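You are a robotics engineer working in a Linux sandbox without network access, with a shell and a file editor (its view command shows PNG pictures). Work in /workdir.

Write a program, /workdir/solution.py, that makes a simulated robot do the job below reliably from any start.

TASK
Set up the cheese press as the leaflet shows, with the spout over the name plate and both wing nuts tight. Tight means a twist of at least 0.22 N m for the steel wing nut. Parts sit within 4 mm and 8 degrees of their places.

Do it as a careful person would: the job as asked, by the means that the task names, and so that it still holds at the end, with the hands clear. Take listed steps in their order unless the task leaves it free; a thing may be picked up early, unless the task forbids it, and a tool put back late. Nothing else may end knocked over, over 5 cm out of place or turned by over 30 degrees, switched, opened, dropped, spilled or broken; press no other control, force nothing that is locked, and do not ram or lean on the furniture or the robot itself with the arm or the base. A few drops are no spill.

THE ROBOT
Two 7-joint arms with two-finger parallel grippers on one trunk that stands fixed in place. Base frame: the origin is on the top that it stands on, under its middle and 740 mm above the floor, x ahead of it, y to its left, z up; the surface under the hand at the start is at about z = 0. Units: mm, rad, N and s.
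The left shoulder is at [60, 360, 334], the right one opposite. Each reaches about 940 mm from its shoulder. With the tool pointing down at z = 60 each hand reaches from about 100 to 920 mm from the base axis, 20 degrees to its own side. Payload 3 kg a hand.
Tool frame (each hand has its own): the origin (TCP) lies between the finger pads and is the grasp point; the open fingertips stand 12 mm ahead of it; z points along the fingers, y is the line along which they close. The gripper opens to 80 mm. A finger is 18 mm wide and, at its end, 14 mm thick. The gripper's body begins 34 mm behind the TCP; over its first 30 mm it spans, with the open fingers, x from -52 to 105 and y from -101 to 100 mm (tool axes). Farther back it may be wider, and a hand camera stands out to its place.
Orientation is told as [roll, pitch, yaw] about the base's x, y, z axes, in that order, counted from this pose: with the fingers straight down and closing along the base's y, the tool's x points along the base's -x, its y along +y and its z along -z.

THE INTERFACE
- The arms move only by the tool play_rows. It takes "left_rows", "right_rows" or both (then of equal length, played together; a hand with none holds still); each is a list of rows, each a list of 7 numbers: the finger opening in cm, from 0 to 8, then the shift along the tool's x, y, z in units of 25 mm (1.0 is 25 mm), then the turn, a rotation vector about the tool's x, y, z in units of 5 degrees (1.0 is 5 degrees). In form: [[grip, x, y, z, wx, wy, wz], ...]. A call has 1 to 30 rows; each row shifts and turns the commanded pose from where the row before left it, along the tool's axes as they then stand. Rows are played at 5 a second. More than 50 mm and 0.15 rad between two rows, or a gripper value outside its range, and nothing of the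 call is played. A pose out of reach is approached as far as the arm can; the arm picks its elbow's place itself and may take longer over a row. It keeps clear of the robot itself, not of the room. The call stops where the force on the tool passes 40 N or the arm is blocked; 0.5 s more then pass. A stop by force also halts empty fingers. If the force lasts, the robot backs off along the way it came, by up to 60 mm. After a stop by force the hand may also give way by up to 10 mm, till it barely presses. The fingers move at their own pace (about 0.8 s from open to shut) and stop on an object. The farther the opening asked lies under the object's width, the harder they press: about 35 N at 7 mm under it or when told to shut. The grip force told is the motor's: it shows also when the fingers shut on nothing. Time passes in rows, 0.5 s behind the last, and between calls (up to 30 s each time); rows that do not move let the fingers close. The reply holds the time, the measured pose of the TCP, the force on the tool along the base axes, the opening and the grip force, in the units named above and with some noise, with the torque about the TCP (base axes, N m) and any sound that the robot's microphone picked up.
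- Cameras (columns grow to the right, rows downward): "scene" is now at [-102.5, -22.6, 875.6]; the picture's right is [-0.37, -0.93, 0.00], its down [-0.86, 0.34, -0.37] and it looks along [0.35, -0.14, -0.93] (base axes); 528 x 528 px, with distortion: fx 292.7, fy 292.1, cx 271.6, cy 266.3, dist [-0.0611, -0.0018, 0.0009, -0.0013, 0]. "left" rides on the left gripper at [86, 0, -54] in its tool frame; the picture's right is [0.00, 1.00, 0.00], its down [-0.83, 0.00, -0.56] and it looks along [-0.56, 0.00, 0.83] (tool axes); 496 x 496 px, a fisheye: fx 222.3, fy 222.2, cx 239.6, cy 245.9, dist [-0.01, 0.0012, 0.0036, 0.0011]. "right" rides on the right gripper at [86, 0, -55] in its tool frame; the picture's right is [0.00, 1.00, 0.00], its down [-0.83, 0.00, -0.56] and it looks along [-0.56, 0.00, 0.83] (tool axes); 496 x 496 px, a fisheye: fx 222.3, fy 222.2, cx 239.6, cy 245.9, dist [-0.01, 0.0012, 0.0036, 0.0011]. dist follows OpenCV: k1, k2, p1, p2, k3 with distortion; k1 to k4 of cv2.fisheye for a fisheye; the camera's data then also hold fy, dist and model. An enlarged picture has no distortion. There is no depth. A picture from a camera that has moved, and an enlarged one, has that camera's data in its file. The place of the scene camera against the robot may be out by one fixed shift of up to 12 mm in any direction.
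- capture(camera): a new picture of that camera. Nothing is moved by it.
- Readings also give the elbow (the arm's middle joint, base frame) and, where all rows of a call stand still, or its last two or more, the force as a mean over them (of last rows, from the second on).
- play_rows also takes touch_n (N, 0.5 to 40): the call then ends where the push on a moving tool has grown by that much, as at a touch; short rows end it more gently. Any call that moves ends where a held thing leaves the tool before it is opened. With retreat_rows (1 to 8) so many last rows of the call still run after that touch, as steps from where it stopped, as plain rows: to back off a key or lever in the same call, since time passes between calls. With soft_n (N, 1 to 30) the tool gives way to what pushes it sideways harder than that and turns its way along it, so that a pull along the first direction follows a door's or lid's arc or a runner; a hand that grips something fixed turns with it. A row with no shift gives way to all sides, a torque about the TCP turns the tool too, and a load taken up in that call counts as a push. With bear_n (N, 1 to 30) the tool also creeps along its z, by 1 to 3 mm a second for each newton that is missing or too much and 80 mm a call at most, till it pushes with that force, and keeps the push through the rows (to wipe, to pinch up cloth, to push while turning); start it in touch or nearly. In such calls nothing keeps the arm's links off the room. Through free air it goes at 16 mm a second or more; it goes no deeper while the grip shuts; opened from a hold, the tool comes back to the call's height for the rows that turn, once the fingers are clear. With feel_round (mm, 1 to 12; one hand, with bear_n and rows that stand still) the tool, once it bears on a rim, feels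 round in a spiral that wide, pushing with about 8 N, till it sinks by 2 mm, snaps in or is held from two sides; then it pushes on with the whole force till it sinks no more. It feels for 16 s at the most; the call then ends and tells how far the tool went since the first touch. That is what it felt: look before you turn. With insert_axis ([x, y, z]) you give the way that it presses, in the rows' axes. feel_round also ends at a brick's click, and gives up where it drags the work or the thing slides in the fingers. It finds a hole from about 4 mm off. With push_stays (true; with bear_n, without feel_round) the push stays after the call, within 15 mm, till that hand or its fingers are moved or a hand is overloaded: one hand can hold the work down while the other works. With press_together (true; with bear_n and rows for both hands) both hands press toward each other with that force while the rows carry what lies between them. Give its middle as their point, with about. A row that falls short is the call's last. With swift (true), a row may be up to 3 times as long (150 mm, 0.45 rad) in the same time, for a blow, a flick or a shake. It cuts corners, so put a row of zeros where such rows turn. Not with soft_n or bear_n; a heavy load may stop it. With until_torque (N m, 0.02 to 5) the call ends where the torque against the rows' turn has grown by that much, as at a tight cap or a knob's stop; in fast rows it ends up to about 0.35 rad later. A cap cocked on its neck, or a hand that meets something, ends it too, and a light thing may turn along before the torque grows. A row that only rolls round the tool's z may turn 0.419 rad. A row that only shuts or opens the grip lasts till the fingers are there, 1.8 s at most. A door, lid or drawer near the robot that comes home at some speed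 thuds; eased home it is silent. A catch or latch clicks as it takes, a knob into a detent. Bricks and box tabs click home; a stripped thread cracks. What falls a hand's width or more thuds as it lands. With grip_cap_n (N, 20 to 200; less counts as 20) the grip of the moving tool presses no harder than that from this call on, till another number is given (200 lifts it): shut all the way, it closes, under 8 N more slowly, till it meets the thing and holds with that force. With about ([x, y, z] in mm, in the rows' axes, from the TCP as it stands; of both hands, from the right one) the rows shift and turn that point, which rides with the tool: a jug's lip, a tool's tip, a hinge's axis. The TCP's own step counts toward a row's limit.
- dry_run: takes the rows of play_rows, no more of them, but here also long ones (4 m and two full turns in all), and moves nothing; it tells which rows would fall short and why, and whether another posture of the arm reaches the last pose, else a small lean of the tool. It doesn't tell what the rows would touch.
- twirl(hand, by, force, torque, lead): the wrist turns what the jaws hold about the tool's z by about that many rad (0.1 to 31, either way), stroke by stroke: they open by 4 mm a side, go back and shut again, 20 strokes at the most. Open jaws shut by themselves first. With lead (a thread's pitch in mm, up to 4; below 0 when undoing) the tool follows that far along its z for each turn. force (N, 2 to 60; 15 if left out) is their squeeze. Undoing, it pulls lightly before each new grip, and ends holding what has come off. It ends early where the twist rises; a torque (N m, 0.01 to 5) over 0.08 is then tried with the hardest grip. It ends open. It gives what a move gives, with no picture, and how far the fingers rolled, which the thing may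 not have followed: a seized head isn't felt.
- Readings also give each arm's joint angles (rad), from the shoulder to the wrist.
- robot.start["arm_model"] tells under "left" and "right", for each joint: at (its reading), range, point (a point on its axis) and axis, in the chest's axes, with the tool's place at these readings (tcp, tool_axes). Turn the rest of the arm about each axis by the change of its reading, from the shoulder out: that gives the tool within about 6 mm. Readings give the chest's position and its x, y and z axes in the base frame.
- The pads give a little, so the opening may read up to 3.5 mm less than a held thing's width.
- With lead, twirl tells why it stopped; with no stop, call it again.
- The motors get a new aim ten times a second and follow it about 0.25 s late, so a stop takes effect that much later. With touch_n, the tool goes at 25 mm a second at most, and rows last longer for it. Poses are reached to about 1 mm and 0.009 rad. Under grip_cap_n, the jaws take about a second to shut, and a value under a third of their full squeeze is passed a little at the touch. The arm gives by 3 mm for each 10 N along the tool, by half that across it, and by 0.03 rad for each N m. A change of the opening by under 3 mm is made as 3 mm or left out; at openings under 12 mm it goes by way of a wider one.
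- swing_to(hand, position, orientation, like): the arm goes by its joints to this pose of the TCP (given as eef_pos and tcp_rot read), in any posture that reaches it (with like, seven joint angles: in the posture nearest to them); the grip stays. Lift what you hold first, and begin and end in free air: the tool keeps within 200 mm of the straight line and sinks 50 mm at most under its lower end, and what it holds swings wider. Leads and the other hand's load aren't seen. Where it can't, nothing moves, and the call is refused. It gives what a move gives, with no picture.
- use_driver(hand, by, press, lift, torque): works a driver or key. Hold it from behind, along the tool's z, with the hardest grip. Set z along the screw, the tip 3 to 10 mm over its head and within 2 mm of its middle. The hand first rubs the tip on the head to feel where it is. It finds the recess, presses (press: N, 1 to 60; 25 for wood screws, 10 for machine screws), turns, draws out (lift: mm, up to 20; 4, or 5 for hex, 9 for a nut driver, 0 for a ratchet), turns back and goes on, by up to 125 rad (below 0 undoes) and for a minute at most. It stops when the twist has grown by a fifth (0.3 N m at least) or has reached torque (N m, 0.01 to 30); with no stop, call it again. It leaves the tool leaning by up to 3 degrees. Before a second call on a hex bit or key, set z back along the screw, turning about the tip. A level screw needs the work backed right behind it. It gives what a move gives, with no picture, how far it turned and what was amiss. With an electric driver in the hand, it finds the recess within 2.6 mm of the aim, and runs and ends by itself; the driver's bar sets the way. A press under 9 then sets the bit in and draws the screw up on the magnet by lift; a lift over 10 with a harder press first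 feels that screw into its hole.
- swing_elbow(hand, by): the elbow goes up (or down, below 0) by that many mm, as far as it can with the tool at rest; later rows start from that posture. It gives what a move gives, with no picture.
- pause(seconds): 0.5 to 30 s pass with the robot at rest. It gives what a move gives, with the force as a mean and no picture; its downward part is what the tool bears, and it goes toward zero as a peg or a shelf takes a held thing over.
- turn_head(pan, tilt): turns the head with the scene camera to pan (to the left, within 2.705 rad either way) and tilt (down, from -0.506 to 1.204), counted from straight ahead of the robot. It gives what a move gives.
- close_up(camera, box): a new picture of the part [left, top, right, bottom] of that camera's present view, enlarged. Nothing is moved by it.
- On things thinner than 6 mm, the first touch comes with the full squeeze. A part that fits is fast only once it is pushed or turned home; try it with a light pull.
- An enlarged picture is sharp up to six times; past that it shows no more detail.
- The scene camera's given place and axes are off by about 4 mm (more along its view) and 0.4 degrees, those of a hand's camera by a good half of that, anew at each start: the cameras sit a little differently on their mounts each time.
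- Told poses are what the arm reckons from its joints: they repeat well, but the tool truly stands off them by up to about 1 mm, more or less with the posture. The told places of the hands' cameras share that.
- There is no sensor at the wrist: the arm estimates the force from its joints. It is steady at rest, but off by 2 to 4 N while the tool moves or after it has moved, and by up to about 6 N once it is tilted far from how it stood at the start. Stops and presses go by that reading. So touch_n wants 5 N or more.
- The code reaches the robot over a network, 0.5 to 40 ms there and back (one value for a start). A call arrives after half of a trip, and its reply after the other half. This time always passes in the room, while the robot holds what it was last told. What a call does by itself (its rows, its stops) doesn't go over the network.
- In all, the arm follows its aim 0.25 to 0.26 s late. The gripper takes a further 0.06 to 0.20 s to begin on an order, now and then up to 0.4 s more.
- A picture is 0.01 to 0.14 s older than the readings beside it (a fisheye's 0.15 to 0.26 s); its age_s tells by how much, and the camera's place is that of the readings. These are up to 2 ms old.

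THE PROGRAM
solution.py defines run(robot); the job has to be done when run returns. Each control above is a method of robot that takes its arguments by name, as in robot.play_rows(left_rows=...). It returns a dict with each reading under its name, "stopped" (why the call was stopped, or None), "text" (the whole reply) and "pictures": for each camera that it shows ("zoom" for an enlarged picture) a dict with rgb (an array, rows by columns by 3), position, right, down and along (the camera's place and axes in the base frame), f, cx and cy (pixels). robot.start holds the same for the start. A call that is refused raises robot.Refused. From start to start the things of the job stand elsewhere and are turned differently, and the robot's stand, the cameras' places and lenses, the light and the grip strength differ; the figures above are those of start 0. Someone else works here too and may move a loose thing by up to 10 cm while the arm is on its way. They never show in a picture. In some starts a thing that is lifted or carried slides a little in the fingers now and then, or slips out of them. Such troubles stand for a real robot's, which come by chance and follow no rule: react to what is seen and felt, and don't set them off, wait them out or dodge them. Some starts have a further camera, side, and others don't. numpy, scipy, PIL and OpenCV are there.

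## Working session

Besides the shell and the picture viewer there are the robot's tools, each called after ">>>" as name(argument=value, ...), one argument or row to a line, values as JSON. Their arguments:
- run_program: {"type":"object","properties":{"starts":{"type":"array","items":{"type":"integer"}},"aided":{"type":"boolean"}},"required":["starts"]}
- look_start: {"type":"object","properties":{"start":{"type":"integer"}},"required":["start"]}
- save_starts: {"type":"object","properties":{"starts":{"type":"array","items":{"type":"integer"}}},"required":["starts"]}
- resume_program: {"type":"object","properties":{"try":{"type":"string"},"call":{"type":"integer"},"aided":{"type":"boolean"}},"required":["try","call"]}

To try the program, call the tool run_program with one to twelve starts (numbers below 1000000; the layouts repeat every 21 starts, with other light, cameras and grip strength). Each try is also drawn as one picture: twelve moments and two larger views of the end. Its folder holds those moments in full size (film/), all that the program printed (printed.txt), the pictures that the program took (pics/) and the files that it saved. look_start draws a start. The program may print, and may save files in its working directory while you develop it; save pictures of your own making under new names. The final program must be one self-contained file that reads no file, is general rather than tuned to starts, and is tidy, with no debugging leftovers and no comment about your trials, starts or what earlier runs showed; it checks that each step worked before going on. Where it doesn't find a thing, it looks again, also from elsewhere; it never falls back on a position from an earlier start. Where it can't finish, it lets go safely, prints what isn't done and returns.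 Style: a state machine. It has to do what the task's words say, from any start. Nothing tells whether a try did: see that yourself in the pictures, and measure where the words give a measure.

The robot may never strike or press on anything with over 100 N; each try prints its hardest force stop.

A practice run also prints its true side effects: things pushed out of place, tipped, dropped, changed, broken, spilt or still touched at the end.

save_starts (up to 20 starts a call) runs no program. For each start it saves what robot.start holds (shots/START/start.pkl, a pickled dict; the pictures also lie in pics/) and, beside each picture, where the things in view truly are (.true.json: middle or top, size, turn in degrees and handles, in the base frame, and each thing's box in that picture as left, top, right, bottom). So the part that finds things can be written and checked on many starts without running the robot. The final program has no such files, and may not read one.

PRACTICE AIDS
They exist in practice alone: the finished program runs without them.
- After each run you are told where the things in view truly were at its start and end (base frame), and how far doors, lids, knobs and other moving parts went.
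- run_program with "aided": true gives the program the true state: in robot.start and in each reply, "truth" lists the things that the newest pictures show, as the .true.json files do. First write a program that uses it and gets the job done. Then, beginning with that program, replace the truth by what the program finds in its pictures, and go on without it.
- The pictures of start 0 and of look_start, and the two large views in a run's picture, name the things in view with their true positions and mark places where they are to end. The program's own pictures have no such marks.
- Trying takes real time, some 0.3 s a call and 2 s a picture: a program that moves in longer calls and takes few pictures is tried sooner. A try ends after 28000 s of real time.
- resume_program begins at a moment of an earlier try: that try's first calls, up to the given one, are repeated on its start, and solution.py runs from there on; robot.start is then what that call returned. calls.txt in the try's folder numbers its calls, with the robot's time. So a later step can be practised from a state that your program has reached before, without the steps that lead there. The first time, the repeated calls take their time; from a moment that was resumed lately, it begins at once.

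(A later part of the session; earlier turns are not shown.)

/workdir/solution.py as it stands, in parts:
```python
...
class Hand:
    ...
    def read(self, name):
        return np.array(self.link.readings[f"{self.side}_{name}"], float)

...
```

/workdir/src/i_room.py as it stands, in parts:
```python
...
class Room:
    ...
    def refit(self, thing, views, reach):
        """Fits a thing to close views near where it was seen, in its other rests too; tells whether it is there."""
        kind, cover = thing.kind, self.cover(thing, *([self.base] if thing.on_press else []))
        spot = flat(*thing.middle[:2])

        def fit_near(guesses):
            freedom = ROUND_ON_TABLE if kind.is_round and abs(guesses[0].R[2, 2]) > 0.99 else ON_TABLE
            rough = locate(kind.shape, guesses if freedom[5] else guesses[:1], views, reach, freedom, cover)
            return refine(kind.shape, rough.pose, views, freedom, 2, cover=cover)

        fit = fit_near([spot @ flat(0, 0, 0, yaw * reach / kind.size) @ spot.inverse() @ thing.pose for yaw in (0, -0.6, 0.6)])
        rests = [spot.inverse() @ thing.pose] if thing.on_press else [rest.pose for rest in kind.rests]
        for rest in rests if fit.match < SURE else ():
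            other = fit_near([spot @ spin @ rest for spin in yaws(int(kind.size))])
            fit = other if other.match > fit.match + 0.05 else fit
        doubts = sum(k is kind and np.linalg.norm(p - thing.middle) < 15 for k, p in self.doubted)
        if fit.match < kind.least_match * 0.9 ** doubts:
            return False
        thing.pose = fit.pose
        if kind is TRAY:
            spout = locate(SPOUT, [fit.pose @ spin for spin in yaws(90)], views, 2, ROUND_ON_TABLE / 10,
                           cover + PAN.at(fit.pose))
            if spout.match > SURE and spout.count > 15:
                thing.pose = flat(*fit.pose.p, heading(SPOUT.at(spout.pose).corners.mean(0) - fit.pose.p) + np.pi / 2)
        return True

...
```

```bash
cd /workdir; sed -n 1,400p src/j_job.py
```

```text
# ---------------------------------------------------------------------------------------------
# The steps of the leaflet, and how to carry them out
# ---------------------------------------------------------------------------------------------
HOVER, CLEAR_OF_RODS = 90.0, 255.0
# Ways off the table: how far up, how far back along leaning fingers, and the cost.
LIFTS = [(HOVER, 0, 0), (50, 0, 2), (60, 35, 3)]
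FINGER_TIPS = np.array([(x, y, 12.0) for x in (-9, 9) for y in (-22, 22)])
PROBES = np.array([(0, 0, 0), (1.4, 0, 0), (-1.4, 0, 0), (0, 1.4, 0), (0, -1.4, 0), (2.8, 0, 0), (-2.8, 0, 0)], float)
SLIDES = [(5, 0, 0), (-5, 0, 0), (0, 5, 0), (4, 5, 0), (-4, 5, 0), (0, 2, 0.15), (0, 2, -0.15)]
IN_HAND = np.array([4.0, 0.7, 4.0, 0.04, 0.1, 0.04])
ON_ROD = np.array([10.0, 10.0, 5.0, 0, 0, 0.3])
IN_HEIGHT = np.array([0, 0, 1.5, 0, 0, 0])
PRESS_AT, PRESS_Z, PRESS_GAP = 28.0, 17.0, 26.0
JUST_GRIPPED = np.array([2.0, 2.0, 0, 0, 0, 0.08])


@dataclass
class Step:
    """A part's seat in the base's frame, the turns that it may have there, and the guide that it goes into or over.

    Heights are those of the part's foot: it is lined up at over, goes in gently down to through, and is let down
    to low; it sits right if it gets down to high, but no lower than its seat.
    """
    kind: Kind
    seat: Pose
    turns: list
    guide: Shape
    over: float
    through: float
    low: float
    high: float

    @property
    def on_rod(self):
        return self.over > ROD_TOP


ROD_ENDS = twice(ROD_END.at(flat(ROD_X, 0)))
STEPS = [Step(TRAY, flat(0, 0, 32), yaws(1), BASE.shape, 57, 40, 29.5, 35),
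         Step(HOOP, flat(0, 0, 36), yaws(16), TRAY_SHAPE.at(flat(0, 0, 32)), 64, 44, 33.5, 38.5),
         Step(FOLLOWER, flat(0, 0, 84), yaws(12), HOOP_SHAPE.at(flat(0, 0, 36)), 120, 106, 82, 88),
         Step(PUSHER, flat(0, 0, 96), yaws(12), HOOP_SHAPE.at(flat(0, 0, 36)) + FOLLOWER_SHAPE.at(flat(0, 0, 84)),
              126, 112, 94, 100),
         Step(BEAM, flat(0, 0, 148), yaws(2), ROD_ENDS, 226, 213, 146.5, 152),
         *(Step(SPRING, flat(x, 0, 170), yaws(12), ROD_END.at(flat(x, 0)), 226, 213, 172.5, 190) for x in (-ROD_X, ROD_X)),
         *(Step(NUT, flat(x, 0, 209), yaws(12), ROD_END.at(flat(x, 0)), 226, 213, 204, 215.5) for x in (-ROD_X, ROD_X))]


@dataclass
class Plan:
    """A hand takes a thing, seen as lying at pose, by a grasp and brings it to the press or to a better place."""
    cost: float
    step: Step
    thing: Thing
    pose: Pose
    grasp: Pose
    pick: Reach
    put: Reach
    to_press: bool

    def over(self, height=None):
        """The tool's pose on its way to the thing, so high over the grasp; without a height, at the way's start."""
        way = self.pick.hand.chain.pose(self.pick.entry).p - (self.pose @ self.grasp).p
        return (self.thing.level_pose @ self.grasp).shifted(way if height is None else way * height / way[2])


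def tip_height(tool):
    return tool.apply(FINGER_TIPS)[:, 2].min()


def level(tool, floor, slant=0.15):
    """Whether the jaws come from above, close level and stay over the floor."""
    return abs(tool.R[2, 1]) < slant and tool.R[2, 2] < -0.3 and tip_height(tool) > floor + 0.3


class Chooser:
    """Chooses the hand, the grasp and the postures with which a part is moved."""

    def __init__(self, planner, room):
        self.planner, self.room = planner, room

    def touches(self, step):
        """What the fingers may come close to at the step's seat."""
        return ("board", *self.room.placed, *(("rods",) if step.on_rod else ()))

    def puts(self, hand, step, grasps, aims, to_press, idle):
        """Reaches that lay the part at the aims (pose and cost), with the grasp and the aim of each."""
        pairs = [(grasp, aim.shifted(UP * max(0, 2.5 - tip_height(aim @ grasp.pose))), cost)
                 for grasp in grasps for aim, cost in aims if to_press or level(aim @ grasp.pose, -6, 0.3)]
        ways = [[aim @ grasp.pose, (aim @ grasp.pose).shifted(UP * (CLEAR_OF_RODS - aim.p[2] if to_press else HOVER))]
                for grasp, aim, _ in pairs]
        reaches = self.planner.reaches(hand, ways, Load(step.kind.opening), self.touches(step) if to_press else ("table",),
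                                       [cost for *_, cost in pairs], idle)
        return [(reach, *pairs[reach.index][:2]) for reach in reaches]

    def picks(self, hand, step, thing, grasps, idle):
        """Reaches that take the thing, with the grasp and the thing's pose of each; from less high if need be."""
        floor = thing.shape.corners[:, 2].min()
        pairs = [(grasp, thing.level_pose @ spin) for grasp in grasps for spin in thing.kind.spins
                 if level(thing.level_pose @ spin @ grasp.pose, floor)]
        touches = (thing, "table", *(self.touches(step) if thing.on_press else ()))
        tools = [pose @ grasp.pose for grasp, pose in pairs]
        for lift, back, cost in [(CLEAR_OF_RODS - floor, 0, 0)] if thing.on_press else LIFTS:
            ways = [[tool, tool.shifted(at_height(-back * tool.R[:, 2], lift))] for tool in tools]
            reaches = self.planner.reaches(hand, ways, Load(thing.kind.opening), touches, [cost] * len(ways), idle)
            if reaches:
                break
        return [(reach, *pairs[reach.index]) for reach in reaches]

    def seat_aims(self, step):
        return [(self.room.base.pose @ step.seat @ spin, 0.0) for spin in step.turns]

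    def table_aims(self, thing):
        """Poses on free spots of the table, upright or lying as the thing does now; a wing nut best on its wings."""
        rests, rot = [(ORIGIN, 0.0)], thing.pose.R
        if rot[2, 2] < 0.9 and thing.kind is NUT:
            face = ORIGIN if rot[2, 1] > 0 else HALF_TURN
            rests += [(ON_WINGS.pose @ face, 2.0), (NUT.rests[0].pose @ face, 4.0)]
        elif rot[2, 2] < 0.9:
            rests.append((resting(thing.kind.shape, rot, 0).pose, 2.0))
        spots = self.room.free_spots(thing, 3)
        if thing not in self.room.loose and not thing.on_press:
            spots.append((thing.middle[:2], 6.0))
        return [(flat(*spot) @ spin @ rest, cost + more) for spot, cost in spots
                for spin in yaws(8) for rest, more in rests]

    def plans(self, step, thing, grasps, to_press, idle):
        plans, aims = [], self.seat_aims(step) if to_press else self.table_aims(thing)
        for hand in self.planner.hands:
            picks = self.picks(hand, step, thing, grasps, idle)
            usable = list(dict.fromkeys(grasp for _, grasp, _ in picks))[:None if to_press else 6]
            puts = self.puts(hand, step, usable, aims, to_press, idle)
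            for grasp in usable:
                own = [put for put, taken, _ in puts if taken is grasp][:40]
                for pick, _, pose in [entry for entry in picks if entry[1] is grasp][:12] if own else ():
                    put = min(own, key=lambda reach: reach.cost_from(pick.entry))
                    cost = grasp.cost + pick.cost_from(hand.q) + put.cost_from(pick.entry)
                    plans.append(Plan(cost, step, thing, pose, grasp.pose, pick, put, to_press))
        return plans

    def passable(self, plan):
        """Whether the other arm gets out of the way, and this one has a way to the thing and one with it."""
        planner, hand, idle = self.planner, plan.pick.hand, plan.pick.idle
        mate = planner.other(hand)
        start = next((q for q in (hand.q, PARK) if planner.route(mate, mate.q, idle, mate.load, q)), None)
        if start is None or not planner.route(hand, start, plan.pick.entry, Load(80.0), idle):
            return False
        own = planner.solids.pop(plan.thing)
        way = planner.route(hand, plan.pick.entry, plan.put.entry, plan.thing.kind.load(plan.grasp.inverse()), idle)
        planner.solids[plan.thing] = own
        return way is not None

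    def best(self, step, things, to_press, idle, whim):
        """The best plan that is passable. Awkward grasps are only weighed if the easy ones give nothing good."""
        plans, least = [], -1.0
        for most in (0.1, 1.3, 2.5, np.inf):
            grasps = [grasp for grasp in step.kind.grasps if least < grasp.cost <= most and (grasp.seats or not to_press)]
            plans += [plan for thing in things if grasps for plan in self.plans(step, thing, grasps, to_press, idle)]
            if min((plan.cost for plan in plans), default=np.inf) < most + 4:
                break
            least = most
        plans.sort(key=lambda plan: plan.cost + whim * self.planner.random.random())
        return next((plan for plan in plans[:8] if self.passable(plan)), None)

    def choose(self, step, whim):
        """A plan straight to the seat; failing that, to a better place on the table, or one that clears a neighbour."""
        things = [thing for thing in self.room.loose if thing.kind is step.kind]
        things = [thing for thing in things if thing.on_press] or things
        moves = [(step, things, True), (step, things, False)]
        for other in self.room.loose:
            apart = min(np.linalg.norm(other.middle - thing.middle) - thing.kind.size for thing in things)
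            if other not in things and apart < other.kind.size + 60:
                moves.append((next(own for own in STEPS if own.kind is other.kind), [other], False))
        for self.planner.leeway in (0.0, 6.0, 14.0):
            for move in moves:
                for idle in IDLE:
                    if plan := self.best(*move, idle, whim):
                        return plan
        self.room.doubted += [(thing.kind, thing.middle) for thing in things]
        raise Trouble(f"no arm can move the {step.kind.name}")


# ---------------------------------------------------------------------------------------------
# Turning a wing nut: the half shut jaws push its wings round like a fork
# ---------------------------------------------------------------------------------------------
FORK_Z, FORK_ENTRY, FORK_GAP, FORK_OPEN = 223.0, 275.0, 20.0, 54.0
FORK_LEAD, FORK_PLAY = 0.35, 0.38
STROKE = np.pi + FORK_PLAY
FAST, SLOW = 0.4, 0.07
NUT_SEAT, NUT_PITCH = 202.0, 1.25
SNUG, TIGHT = 0.45, 0.55


class Fork:
    """A hand over a rod. Its roll counts clockwise from the yaw at which its strokes begin."""

    def __init__(self, hand, nut, yaw):
        self.hand, self.nut, self.yaw = hand, nut, yaw

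    @staticmethod
    def way(centre, yaw):
        return [*(Pose(at_height(centre, FORK_Z), tool_down(yaw - roll)) for roll in np.linspace(STROKE + 0.1, 0, 4)),
                Pose(at_height(centre, FORK_ENTRY), tool_down(yaw))]

    @property
    def roll(self):
        return (self.yaw - heading(-self.hand.aim.R[:, 0]) + 1) % (2 * np.pi) - 1

    def roll_to(self, roll, pace, **options):
        """Tells whether the twist stopped the hand."""
        stop = self.hand.roll(roll - self.roll, pace, **options)
        if stop and "torque" not in stop and "left the tool" not in stop:
            raise Hindered(self.hand, stop)
        return stop is not None and "torque" in stop

    def centre_up(self, z):
        self.hand.settle(Pose(at_height(self.nut.pose.p, z), tool_down(self.yaw - self.roll)), 0.8)

    def stroke(self, pace, torque):
        """Turns the nut by up to half a turn; gives the angle, and whether the wings held the jaws back."""
        start = (self.yaw - self.nut.pose.yaw + FORK_LEAD + 0.1) % np.pi - 0.1
        self.roll_to(max(start, 0), FAST)
        self.centre_up(FORK_Z)
        self.hand.jaws(FORK_GAP)
        held = self.roll_to(STROKE, pace, until_torque=torque) and self.hand.squeeze > 4
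        angle = self.roll - start - FORK_PLAY
        self.hand.jaws(FORK_OPEN)
        self.nut.pose = self.nut.pose @ flat(0, 0, -max(angle, 0) * NUT_PITCH / (2 * np.pi), -max(angle, 0))
        return angle, held

    def run_down(self, z):
        for _ in range(20):
            if self.nut.pose.p[2] < z + NUT_PITCH / 4 or self.stroke(FAST, 2 * SNUG)[1]:
                return

    def tighten(self):
        """Slow strokes till the nut stops the hand twice at one place, the second time under a harder twist."""
        self.run_down(NUT_SEAT + 2.3)
        snug = False
        for _ in range(20):
            angle, held = self.stroke(SLOW, TIGHT if snug else SNUG)
            if snug and held and abs(angle) < 0.15:
                return
            snug = held
        raise Trouble("the wing nut does not get tight")


# ---------------------------------------------------------------------------------------------
# The job
# ---------------------------------------------------------------------------------------------
class State(Enum):
    START = auto()
    SURVEY = auto()
    READ_PLATE = auto()
    CHOOSE = auto()
    APPROACH = auto()
    LEVEL = auto()
    GRASP = auto()
    CARRY = auto()
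    SEAT = auto()
    LAY_DOWN = auto()
    CHECK = auto()
    RUN_DOWN = auto()
    TIGHTEN = auto()
    FINISH = auto()
    RECOVER = auto()
    GIVE_UP = auto()
    DONE = auto()


MOST_SETBACKS, MOST_STATES = 9, 400
STATION_TURNS = (0.0, 0.55, -0.45)


class Job:
    def __init__(self, robot):
        self.link = Link(robot)
        self.hands = [Hand(self.link, side) for side in ("left", "right")]
        self.eyes = {hand: Eye(hand) for hand in self.hands}
        self.room, self.planner = Room(), Planner(self.hands)
        self.chooser = Chooser(self.planner, self.room)
        self.ready = self.plate_known = self.run_in = False
        self.plan = self.aim = self.grip = self.grip_seen = None
        self.to_tighten = [-1, -2, -1]
        self.setbacks = 0

    def run(self):
        state = State.START
        for count in range(MOST_STATES + 1):
            if count == MOST_STATES or self.setbacks > MOST_SETBACKS:
                state = State.GIVE_UP
            self.planner.solids = self.room.solids()
            try:
                state = getattr(self, state.name.lower())()
            except Trouble as trouble:
                print(f"{state.name.lower()}: {trouble}")
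                if isinstance(trouble, Hindered):
                    self.planner.shunned.append((trouble.hand, trouble.hand.pose))
                self.setbacks += 1
                state = State.RECOVER
            if state is State.DONE:
                return

    @property
    def step(self):
        return STEPS[len(self.room.placed)]

    @property
    def hand(self):
        return self.plan.pick.hand

    @property
    def eye(self):
        return self.eyes[self.hand]

    @property
    def held(self):
        """The shape of the thing in the hand."""
        return self.plan.thing.kind.shape.at(self.hand.pose @ self.grip)

    @property
    def foot(self):
        """The commanded height of the held thing's foot."""
        return self.hand.aim.apply(self.grip.p)[2]

    def next_task(self):
        if not self.plate_known:
            return State.READ_PLATE
        if len(self.room.placed) < len(STEPS):
            return State.CHOOSE if self.in_sight() else State.SURVEY
        if not self.run_in:
            return State.RUN_DOWN
        return State.TIGHTEN if self.to_tighten else State.FINISH

    def in_sight(self):
        return len(self.room.placed) == len(STEPS) or any(thing.kind is self.step.kind for thing in self.room.loose)

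    def park_both(self):
        for hand in sorted(self.hands, key=lambda hand: -abs(hand.pose.p[1])):
            self.planner.send_off(hand)

    # -- Looking round -------------------------------------------------------------------------
    def start(self):
        """Lifts both hands out of the cameras' way, and calibrates the cameras."""
        for hand in self.hands:
            hand.rise(330)
            if hand.aim.p[0] > 520:
                hand.move(hand.aim.shifted(np.array([500 - hand.aim.p[0], 0, 0])))
        self.park_both()
        for eye in self.eyes.values():
            eye.calibrate()
        self.ready, self.setbacks = True, 0
        return State.SURVEY

    def survey(self):
        """Looks over the table from above, from other places too if what is needed next does not show."""
        wanted = [step.kind for step in STEPS[len(self.room.placed):]]
        self.park_both()
        for station in STATION_TURNS:
            views = []
            for hand, eye in self.eyes.items():
                postures = PARK + np.outer((1, 0.7, 0.4), station * np.eye(7)[0] * hand.chain.mirror[1])
                self.planner.travel(hand, next(iter(postures[self.planner.clearance(hand, postures, hand.load) > 40]), PARK))
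                views.append(eye.plan_view())
                self.planner.park(hand)
            self.room.survey(views, wanted)
            self.planner.solids = self.room.solids()
            if self.room.base and self.in_sight():
                return self.next_task()
        raise Trouble(f"the {self.step.kind.name if self.room.base else 'base'} is not to be seen")

    def read_plate(self):
        """Looks at a long side of the base: the name plate is grey, where the wood beside it is yellow."""
        base = self.room.base
        for sides in ((1, -1), (1,), (-1,)):
            stands = [(side, flat(x, side * y, 190, heading((-x, side * (BOARD_HALF[1] - y))) + off), abs(off) + abs(x) / 90)
                      for side in sides for x in (0, -70, 70) for y in (160, 200) for off in (0, -0.6, 0.6, -1.2, 1.2)]
            ways = [[base.pose @ stand @ Pose(NONE, tool_down(0)), base.pose @ stand @ Pose(UP * 60, tool_down(0))]
                    for _, stand, _ in stands]
            reaches = [reach for hand in self.hands
                       for reach in self.planner.reaches(hand, ways, Load(80.0), costs=[cost for *_, cost in stands])]
            if not reaches:
                continue
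            reach = self.planner.enter(reaches)
            reach.hand.move(ways[reach.index][0])
            view, side = self.eyes[reach.hand].wide(), stands[reach.index][0]
            reach.hand.move(ways[reach.index][1])
            if not self.room.fit_press([view], 12):
                raise Trouble("the base is not where it was seen")
            greyness = self.room.greyness(view, side)
            if greyness > 0.2 or abs(greyness) < 0.08:
                if (side > 0) == (greyness > 0.2):
                    base.pose = base.pose @ HALF_TURN
                self.plate_known = True
                return self.next_task()
        raise Trouble("the name plate is not to be seen")

    # -- Taking a part -------------------------------------------------------------------------
    def choose(self):
        self.plan, self.aim = self.chooser.choose(self.step, 1.5 * self.setbacks), None
```

```bash
cd /workdir; sed -n 401,770p src/j_job.py
```

```text
        thing = self.plan.thing
        thing.pose = self.plan.pose @ flat(0, 0, 0, thing.roll)
        return State.APPROACH

    def look_at(self, thing, reach):
        """Fits the thing anew; tells whether it is there."""
        views = self.eye.views(self.eye.wide(), thing.shape, reach)
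        if self.room.refit(thing, views, reach):
            return True
        self.room.doubted.append((thing.kind, thing.middle))
        raise Trouble(f"the {thing.kind.name} is not where it was seen")

    def approach(self):
        """Goes over the thing, and looks at it from there and from just above it."""
        plan, hand, thing = self.plan, self.hand, self.plan.thing
        self.planner.enter([plan.pick])
        hand.jaws(thing.kind.opening)
        self.look_at(thing, 14)
        distance, angle = thing.level_pose.apart(plan.pose)
        if self.askew():
            return State.LEVEL
        if distance > 12 or angle > 0.3:
            return State.CHOOSE
        above = thing.shape.corners[:, 2].max() + 10 - tip_height(plan.over(0))
        hand.move(plan.over())
        hand.feel_down(plan.over(above), 5, 8)
        self.look_at(thing, 6)
        if self.askew() or thing.level_pose.apart(plan.pose)[1] > 0.4:
            hand.rise(hand.chain.pose(plan.pick.entry).p[2])
            return State.LEVEL if self.askew() else State.CHOOSE
        return State.GRASP

    def askew(self):
        """Whether the thing is a nut that has rolled onto one wing, so that its wings would sit askew in the jaws."""
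        return abs(self.plan.thing.roll) > 0.2 and abs(self.plan.grasp.R[0, 1]) > 0.9 and self.setbacks < 4

    def level(self):
        """The fingertips press both wings of a rolled nut down onto the table, where it then stays."""
        nut = self.plan.thing
        self.setbacks += 1

        def presser(yaw):
            return Pose(at_height(nut.pose.apply(UP * PRESS_AT), PRESS_Z), tool_down(heading(nut.pose.R[:, 2]) + yaw))

        ways = [[presser(yaw), presser(yaw).shifted(UP * 50)] for yaw in (0, np.pi)]
        reach = self.planner.enter([reach for hand in self.hands
                                    for reach in self.planner.reaches(hand, ways, Load(PRESS_GAP), (nut, "table"))])
        self.plan.pick, hand = reach, reach.hand
        hand.jaws(NUT.opening)
        self.look_at(nut, 8)
        tool = presser(np.pi * reach.index)
        hand.jaws(PRESS_GAP)
        hand.settle(tool.shifted(UP * 27))
        hand.feel_down(tool.shifted(UP * 15))
        hand.feel_down(tool, 1.0)
        hand.rise(PRESS_Z + 4, 1.5)
        hand.rise(PRESS_Z + 50)
        hand.jaws(NUT.opening)
        nut.pose = flat(*nut.middle[:2], 0, heading(nut.pose.R[:, 2]) + np.pi / 2) @ ON_WINGS.pose
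        self.look_at(nut, 8)
        return State.CHOOSE

    def grasp(self):
        plan, hand, thing = self.plan, self.hand, self.plan.thing
        tool = plan.over(0)
        hand.settle(plan.over(hand.aim.p[2] - tool.p[2]))
        hand.feel_down(tool.shifted(UP * 3))
        hand.feel_down(tool, 1.0)
        if hand.pose.p[2] > tool.p[2] + 3:
            raise Trouble(f"the fingers do not get round the {thing.kind.name}")
        hand.jaws(0)
        if not self.gripping():
            raise Trouble(f"the jaws missed the {thing.kind.name}")
        views = self.eye.views(self.eye.wide(), thing.shape, 5)
        fits = [refine(thing.kind.shape, self.swivelled(thing.pose, 2 * k), views, JUST_GRIPPED, 2.5)
                for k in (0, -1, 1, -2, 2, -3, 3)]
        thing.pose = max(fits, key=lambda fit: fit.match - 0.1 * fit.pose.apart(thing.pose)[1]).pose
        in_hand = self.fit_in_hand(views, hand.pose.inverse() @ thing.pose)
        if in_hand.match < thing.kind.least_match - 0.1 - 0.08 * self.setbacks:
            raise Trouble(f"the {thing.kind.name} does not lie in the jaws as it should")
        self.grip, self.grip_seen = hand.pose.inverse() @ thing.pose, hand.pose.inverse() @ in_hand.pose
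        self.room.loose.remove(thing)
        hand.load = thing.kind.load(self.grip, hand.gap)
        hand.move(hand.aim.shifted(plan.over().p - plan.over(0).p), 15)
        return State.CARRY

    def swivelled(self, pose, by):
        """The held thing's pose if it has turned between the jaws, so that its outer parts moved by so much."""
        pivot = flat(*self.hand.pose.p)
        return pivot @ flat(0, 0, 0, by / self.plan.thing.kind.size) @ pivot.inverse() @ pose

    def gripping(self):
        least, most = self.plan.thing.kind.width
        return self.hand.opening == 0 and least < self.hand.gap < most

    def twisted(self):
        """Whether the jaws have shut further since they took the thing."""
        return self.hand.load.gap - self.hand.gap > 4

    def fit_in_hand(self, views, grip):
        return refine(self.plan.thing.kind.shape, self.hand.pose @ grip, views, IN_HAND, 2.5, self.hand.pose.R)

    def check_grip(self, wide):
        """Makes sure that the thing is still in the hand, and follows it if it has slid in the fingers."""
        kind, seen = self.plan.thing.kind, self.grip_seen
        if not self.gripping():
            raise Trouble(f"the {kind.name} has slipped out")
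        if self.twisted() and self.plan.to_press:
            raise Trouble(f"the {kind.name} has turned in the jaws")
        views = self.eye.views(wide, self.held, 8)
        slid = [Pose(np.array([x, 0, z]), turn((0, 1, 0), angle)) @ seen for x, z, angle in SLIDES]
        if kind is BEAM:
            slid += [Pose(seen.R[:, 0] * x, turn((0, 1, 0), angle)) @ seen
                     for x in (-12, -6, 0, 6, 12) for angle in (-0.09, 0, 0.09)]
        if kind is NUT:
            slid += [seen @ Pose(UP * WING_GRIP, turn((1, 0, 0), angle)) @ flat(0, 0, -WING_GRIP)
                     for angle in (-0.5, -0.3, 0.3, 0.5)]
        if kind is TRAY:
            tool = self.hand.pose
            slid += [seen @ flat(0, 0, 0, angle) for angle in (-0.12, 0.12)]
            slid += [tool.inverse() @ self.swivelled(tool @ seen, by) for by in (-6, -3, 3, 6)]
        same = self.fit_in_hand(views, seen)
        best = max((self.fit_in_hand(views, grip) for grip in slid), key=lambda fit: fit.match)
        best = best if best.match > same.match + 0.05 else same
        now = self.hand.pose.inverse() @ best.pose
        if best.match > SEEN and np.abs(now.apply(kind.shape.corners) - seen.apply(kind.shape.corners)).max() > 0.8:
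            self.grip, self.grip_seen = now @ seen.inverse() @ self.grip, now

    # -- Bringing it to its place --------------------------------------------------------------
    def carry(self):
        """Takes the part over its seat; if that cannot be done as it is held, over a free spot of the table."""
        plan, chooser = self.plan, self.chooser
        self.check_grip(self.eye.wide())
        self.aim = None
        for to_press, drop in [(True, 0)] * plan.to_press + [(False, 0), (False, 3), (False, 8)]:
            aims = chooser.seat_aims(plan.step) if to_press else chooser.table_aims(plan.thing)
            aims = [(aim.shifted(UP * drop), cost) for aim, cost in aims]
            puts = chooser.puts(self.hand, plan.step, [Grasp(self.grip.inverse(), 0.0)], aims, to_press, plan.pick.idle)
            with suppress(Refusal):
                plan.put = self.planner.enter([put for put, _, _ in puts], plan.put.entry)
                self.aim = next(aim for put, _, aim in puts if put is plan.put)
                self.setbacks += to_press != plan.to_press
                plan.to_press = to_press
                return State.SEAT if to_press else State.LAY_DOWN
        raise Trouble(f"there is no way to put the {plan.thing.kind.name} down")

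    def tool_for(self, pose, z):
        """The tool's pose that holds the thing over the pose, with its foot at the height."""
        return Pose(at_height(pose.p, z), pose.R) @ self.grip.inverse()

    def lookouts(self, step, aim):
        """Two places beside the seat from which the held part does not hide the guide, and which look from two sides."""
        tool, guide = self.tool_for(aim, step.over + 8), step.guide.at(self.room.base.pose)
        cover = gripper_shape(self.hand.gap) + step.kind.shape.at(self.grip)
        shifts = np.vstack([circle(radius, 0, 8) for radius in (18, 30, 45)]) @ yawed(heading(tool.R[:, 1])).T
        eyes = tool.apply(CAMERA) + shifts
        shown = [guide.outline(eye, cover.at(tool.shifted(shift)))[3].sum() / (guide.outline(eye, NOTHING)[3].sum() + 1)
                 for eye, shift in zip(eyes, shifts)]
        worth, rays = shown - np.linalg.norm(shifts, axis=1) / 300, unit(eyes - guide.corners.mean(0))
        places, touches = [], self.chooser.touches(step)
        for _ in range(2):
            best = next((k for k in np.argsort(-worth)
                         if self.planner.allows(self.hand, tool.shifted(shifts[k]), touches)), None)
            if best is None:
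                return [tool]
            places.insert(0, tool.shifted(shifts[best]))
            worth += np.minimum(np.linalg.norm(rays - rays[best], axis=1), 0.45)
        return places

    def guide_views(self, place, guide):
        self.hand.move(place, 20)
        wide = self.eye.wide()
        self.check_grip(wide)
        return wide.behind(self.held), [view.behind(self.held) for view in self.eye.views(wide, guide, 10)]

    def sight_rod(self, step, press, aim):
        """The base's pose as the rod ends show it. Their thread is blurred out; from the side it shows thinner."""
        guide = step.guide.at(press)
        self.hand.rise(self.tool_for(aim, step.over + 8).p[2])
        views = [view.smeared(guide.corners, UP * NUT_PITCH)
                 for place in self.lookouts(step, aim) for view in self.guide_views(place, guide)[1]]
        steepness = abs(unit(views[0].camera.p - guide.corners.mean(0))[2])
        shape = step.guide.thinned(np.interp(steepness, (0.15, 0.6), (0.27, 0.0)))
        freedom = (ON_TABLE if step.kind is BEAM else ROUND_ON_TABLE) + IN_HEIGHT
        fit = locate(shape, [press], views, 10, freedom, pull=PULL)
        if fit.match < SEEN - 0.03 * self.setbacks:
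            raise Trouble("the rod is not where it was seen")
        return (flat(*fit.pose.p[:2], 0, fit.pose.yaw),) * 2

    def sight_guide(self, step, press, aim):
        """The base's pose as the step's guide shows it, and as the base itself does."""
        wide, views = self.guide_views(self.tool_for(aim, step.over), step.guide.at(press))
        fit = locate(step.guide, [press], views, 5, ON_TABLE if step.kind is TRAY else ROUND_ON_TABLE)
        by_guide = fit.pose if fit.match > SEEN else press
        fit = locate(BASE.shape, [by_guide], [wide], 5, ON_TABLE, self.room.cover(self.room.base))
        return by_guide, fit.pose if fit.match > SURE and fit.pose.apart(by_guide)[0] < 4 else by_guide

    def seat(self):
        """Lines the part up with its guide by sight, and feels it down; tries beside that if it does not go in."""
        step, hand, room = self.step, self.hand, self.room
        wide, place = self.eye.wide(), room.base.pose.inverse() @ self.aim
        self.check_grip(wide)
        if not step.on_rod and not room.fit_press([wide], 10, self.held):
            raise Trouble("the press is not where it was seen")
        press = room.base.pose
        for probe in PROBES:
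            hand.move(self.tool_for(press @ place, self.foot))
            press, base = (self.sight_rod if step.on_rod else self.sight_guide)(step, press, press @ place)
            self.aim = (press @ place).shifted(yawed(heading(hand.aim.R[:, 1]) + np.pi / 2) @ probe)
            hand.move(self.tool_for(self.aim, self.foot))
            hand.settle(self.tool_for(self.aim, step.over), 0.3)
            if self.let_in(step, (base @ place).p):
                self.let_go()
                return State.CHECK
            hand.rise(self.tool_for(self.aim, step.over).p[2], 10)
        raise Trouble(f"the {step.kind.name} does not go in")

    def lower(self, z, pace, force=6.0):
        """Feels the part down till its foot is at the height; tells whether it got there."""
        if z < self.foot:
            self.hand.feel_down(self.hand.aim.shifted(UP * (z - self.foot)), pace, force)
        return self.hand.pose.apply(self.grip.p)[2] < z + 2

    def let_in(self, step, centre):
        """Lowers the part into its guide. Once it is in, the guide's play is used to bring it nearer to the centre."""
        if self.lower(step.through, 2.0):
            shift = at_height(centre - self.aim.p, 0)
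            if not step.on_rod and np.linalg.norm(shift) > 0.5:
                shift *= min(1, 2 / np.linalg.norm(shift))
                self.aim = self.aim.shifted(shift)
                self.hand.move(self.hand.aim.shifted(shift))
            if self.lower(step.low + 6, 5.0, 14.0 if step.on_rod else 6.0):
                self.lower(step.low, 2.0)
        return step.seat.p[2] - 3.5 < self.hand.pose.apply(self.grip.p)[2] < step.high

    def let_go(self):
        thing = self.plan.thing
        thing.pose, self.grip = self.aim, None
        self.hand.jaws(thing.kind.opening)
        self.hand.move(self.hand.aim.shifted(UP * 40), 15)

    def lay_down(self):
        thing = self.plan.thing
        self.check_grip(self.eye.wide())
        self.hand.settle(self.tool_for(self.aim, self.aim.p[2] + 20))
        self.lower(self.aim.p[2] - 1, 2.5)
        self.let_go()
        thing.pose, thing.on_press = thing.pose.shifted(-UP * thing.shape.corners[:, 2].min()), False
        self.room.loose.append(thing)
        self.hand.move(self.hand.aim.shifted(UP * (HOVER - 40)))
        return State.SURVEY if self.setbacks else State.CHOOSE

    def check(self):
        """Looks whether the part sits at its place; if not, it is taken again."""
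        thing, room = self.plan.thing, self.room
        views = self.eye.views(self.eye.wide(), thing.shape, 8)
        self.hand.rise(self.hand.chain.pose(self.plan.put.entry).p[2])
        thing.on_press = True
        if not room.refit(thing, views, 6):
            raise Trouble(f"the {thing.kind.name} is not seen at its place")
        distance, angle = thing.pose.apart(self.aim)
        if distance > 3.3 or (thing.kind is TRAY and angle > np.radians(5)):
            room.loose.append(thing)
            self.setbacks += 1
            return State.CHOOSE
        room.placed.append(thing)
        self.setbacks = 0
        return self.next_task()

    # -- The wing nuts -------------------------------------------------------------------------
    def fork_over(self, nut):
        """Brings a hand over the nut, and finds the nut's place, height and turn from two sides."""
        angles = np.arange(12) * np.pi / 6
        ways = [Fork.way(nut.pose.p, yaw) for yaw in angles]
        reach = self.planner.enter([reach for idle in IDLE for hand in self.hands for reach in self.planner.reaches(
            hand, ways, Load(FORK_OPEN), ("rods", *self.room.placed), [5.0 * (idle is not PARK)] * len(ways), idle)])
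        fork, eye, views = Fork(reach.hand, nut, angles[reach.index]), self.eyes[reach.hand], []
        fork.hand.jaws(FORK_OPEN)
        fork.centre_up(FORK_ENTRY - 20)
        for roll in (0.0, 2.6):
            fork.roll_to(roll, FAST)
            views += eye.views(eye.wide(), nut.shape, 10)
        best = Fit(nut.pose, 0.0, 0.0)
        for z in (nut.pose.p[2], *np.arange(NUT_SEAT - 3, ROD_TOP - 5, 3)):
            guesses = [flat(*nut.pose.p[:2], z, yaw) for yaw in np.arange(0, np.pi, 0.2)]
            best = max(best, locate(NUT_SHAPE, guesses, views, 6, ON_ROD), key=lambda fit: fit.match)
            if best.match > SURE:
                break
        if best.match < SEEN:
            raise Trouble("the wing nut is not seen on its rod")
        nut.pose = best.pose
        return fork

    def work(self, fork, strokes):
        fork.centre_up(FORK_ENTRY - 20)
        fork.hand.feel_down(fork.hand.at_height(FORK_Z))
        if fork.hand.pose.p[2] > FORK_Z + 2:
            raise Trouble("the fingers do not get round the wing nut")
        strokes()
        fork.hand.rise(FORK_ENTRY)

    def run_down(self):
        """The beam rocks on the pusher, so one nut has to be down on its spring before the other is tightened."""
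        fork = self.fork_over(self.room.placed[-2])
        if fork.nut.pose.p[2] > NUT_SEAT + 2.2:
            self.work(fork, lambda: fork.run_down(NUT_SEAT + 0.8))
            self.setbacks += 1
        else:
            fork.hand.rise(FORK_ENTRY)
            self.run_in, self.setbacks = True, 0
        return self.next_task()

    def tighten(self):
        fork = self.fork_over(self.room.placed[self.to_tighten[0]])
        self.work(fork, fork.tighten)
        self.to_tighten.pop(0)
        self.setbacks = 0
        return self.next_task()

    def finish(self):
        self.park_both()
        print("The cheese press is set up, and both wing nuts are tight.")
        return State.DONE

    # -- Setbacks ------------------------------------------------------------------------------
    def back_off(self):
        """Takes the hands straight up out of the work, with empty jaws opened first."""
        for hand in self.hands:
            hand.aim = hand.pose
            if not (self.grip and hand is self.hand) and (hand.opening == 0 or hand.opening == FORK_GAP):
                hand.jaws(FORK_OPEN if hand.opening else self.plan.thing.kind.opening)
            if hand.pose.p[2] < 400:
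                with suppress(Hindered):
                    hand.rise(hand.pose.p[2] + self.planner.headroom(hand), 15)

    def recover(self):
        if not self.ready:
            return State.START
        self.link.call("pause", seconds=2.0)
        if self.grip and self.aim and self.plan.to_press:
            off = self.hand.pose.apply(self.grip.p) - at_height(self.aim.p, self.step.over)
            if np.linalg.norm(off[:2]) < 8 and (not self.gripping() or (self.twisted() and off[2] < 2)):
                self.let_go()
                return State.CHECK
        if self.grip and not self.gripping():
            self.grip = None
        self.back_off()
        if self.grip is None:
            return State.SURVEY
        self.plan.to_press &= self.setbacks % 2 == 1 and not self.twisted()
        return State.CARRY

    def give_up(self):
        try:
            self.back_off()
            if self.grip:
                self.plan.to_press = False
                self.carry()
                self.lay_down()
            self.park_both()
        except Trouble as trouble:
            print(f"give up: {trouble}")
        left = [f"the {step.kind.name} is not in place" for step in STEPS[len(self.room.placed):]]
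        print("Not done:", "; ".join(left + ["the wing nuts are not known to be tight"] * bool(self.to_tighten)))
        return State.DONE


def run(robot):
    Job(robot).run()
```

```bash
cd /workdir; sed -i 's/spout.count > 15/spout.count > 22/' src/i_room.py; cat mk.sh; sh mk.sh aid.py; python3 -c "import ast;ast.parse(open('solution.py').read())"; rm -rf src_039; cp -r src src_039
```

```text
#!/bin/sh
# usage: sh mk.sh [dev files...]
cd /workdir
python3 - "$@" <<'PY'
import glob,sys
parts=[open(f).read().rstrip('\n') for f in sorted(glob.glob('src/*.py'))]+[open('dev/'+f).read() for f in sys.argv[1:]]
open('solution.py','w').write('\n\n\n'.join(parts)+'\n')
PY
```

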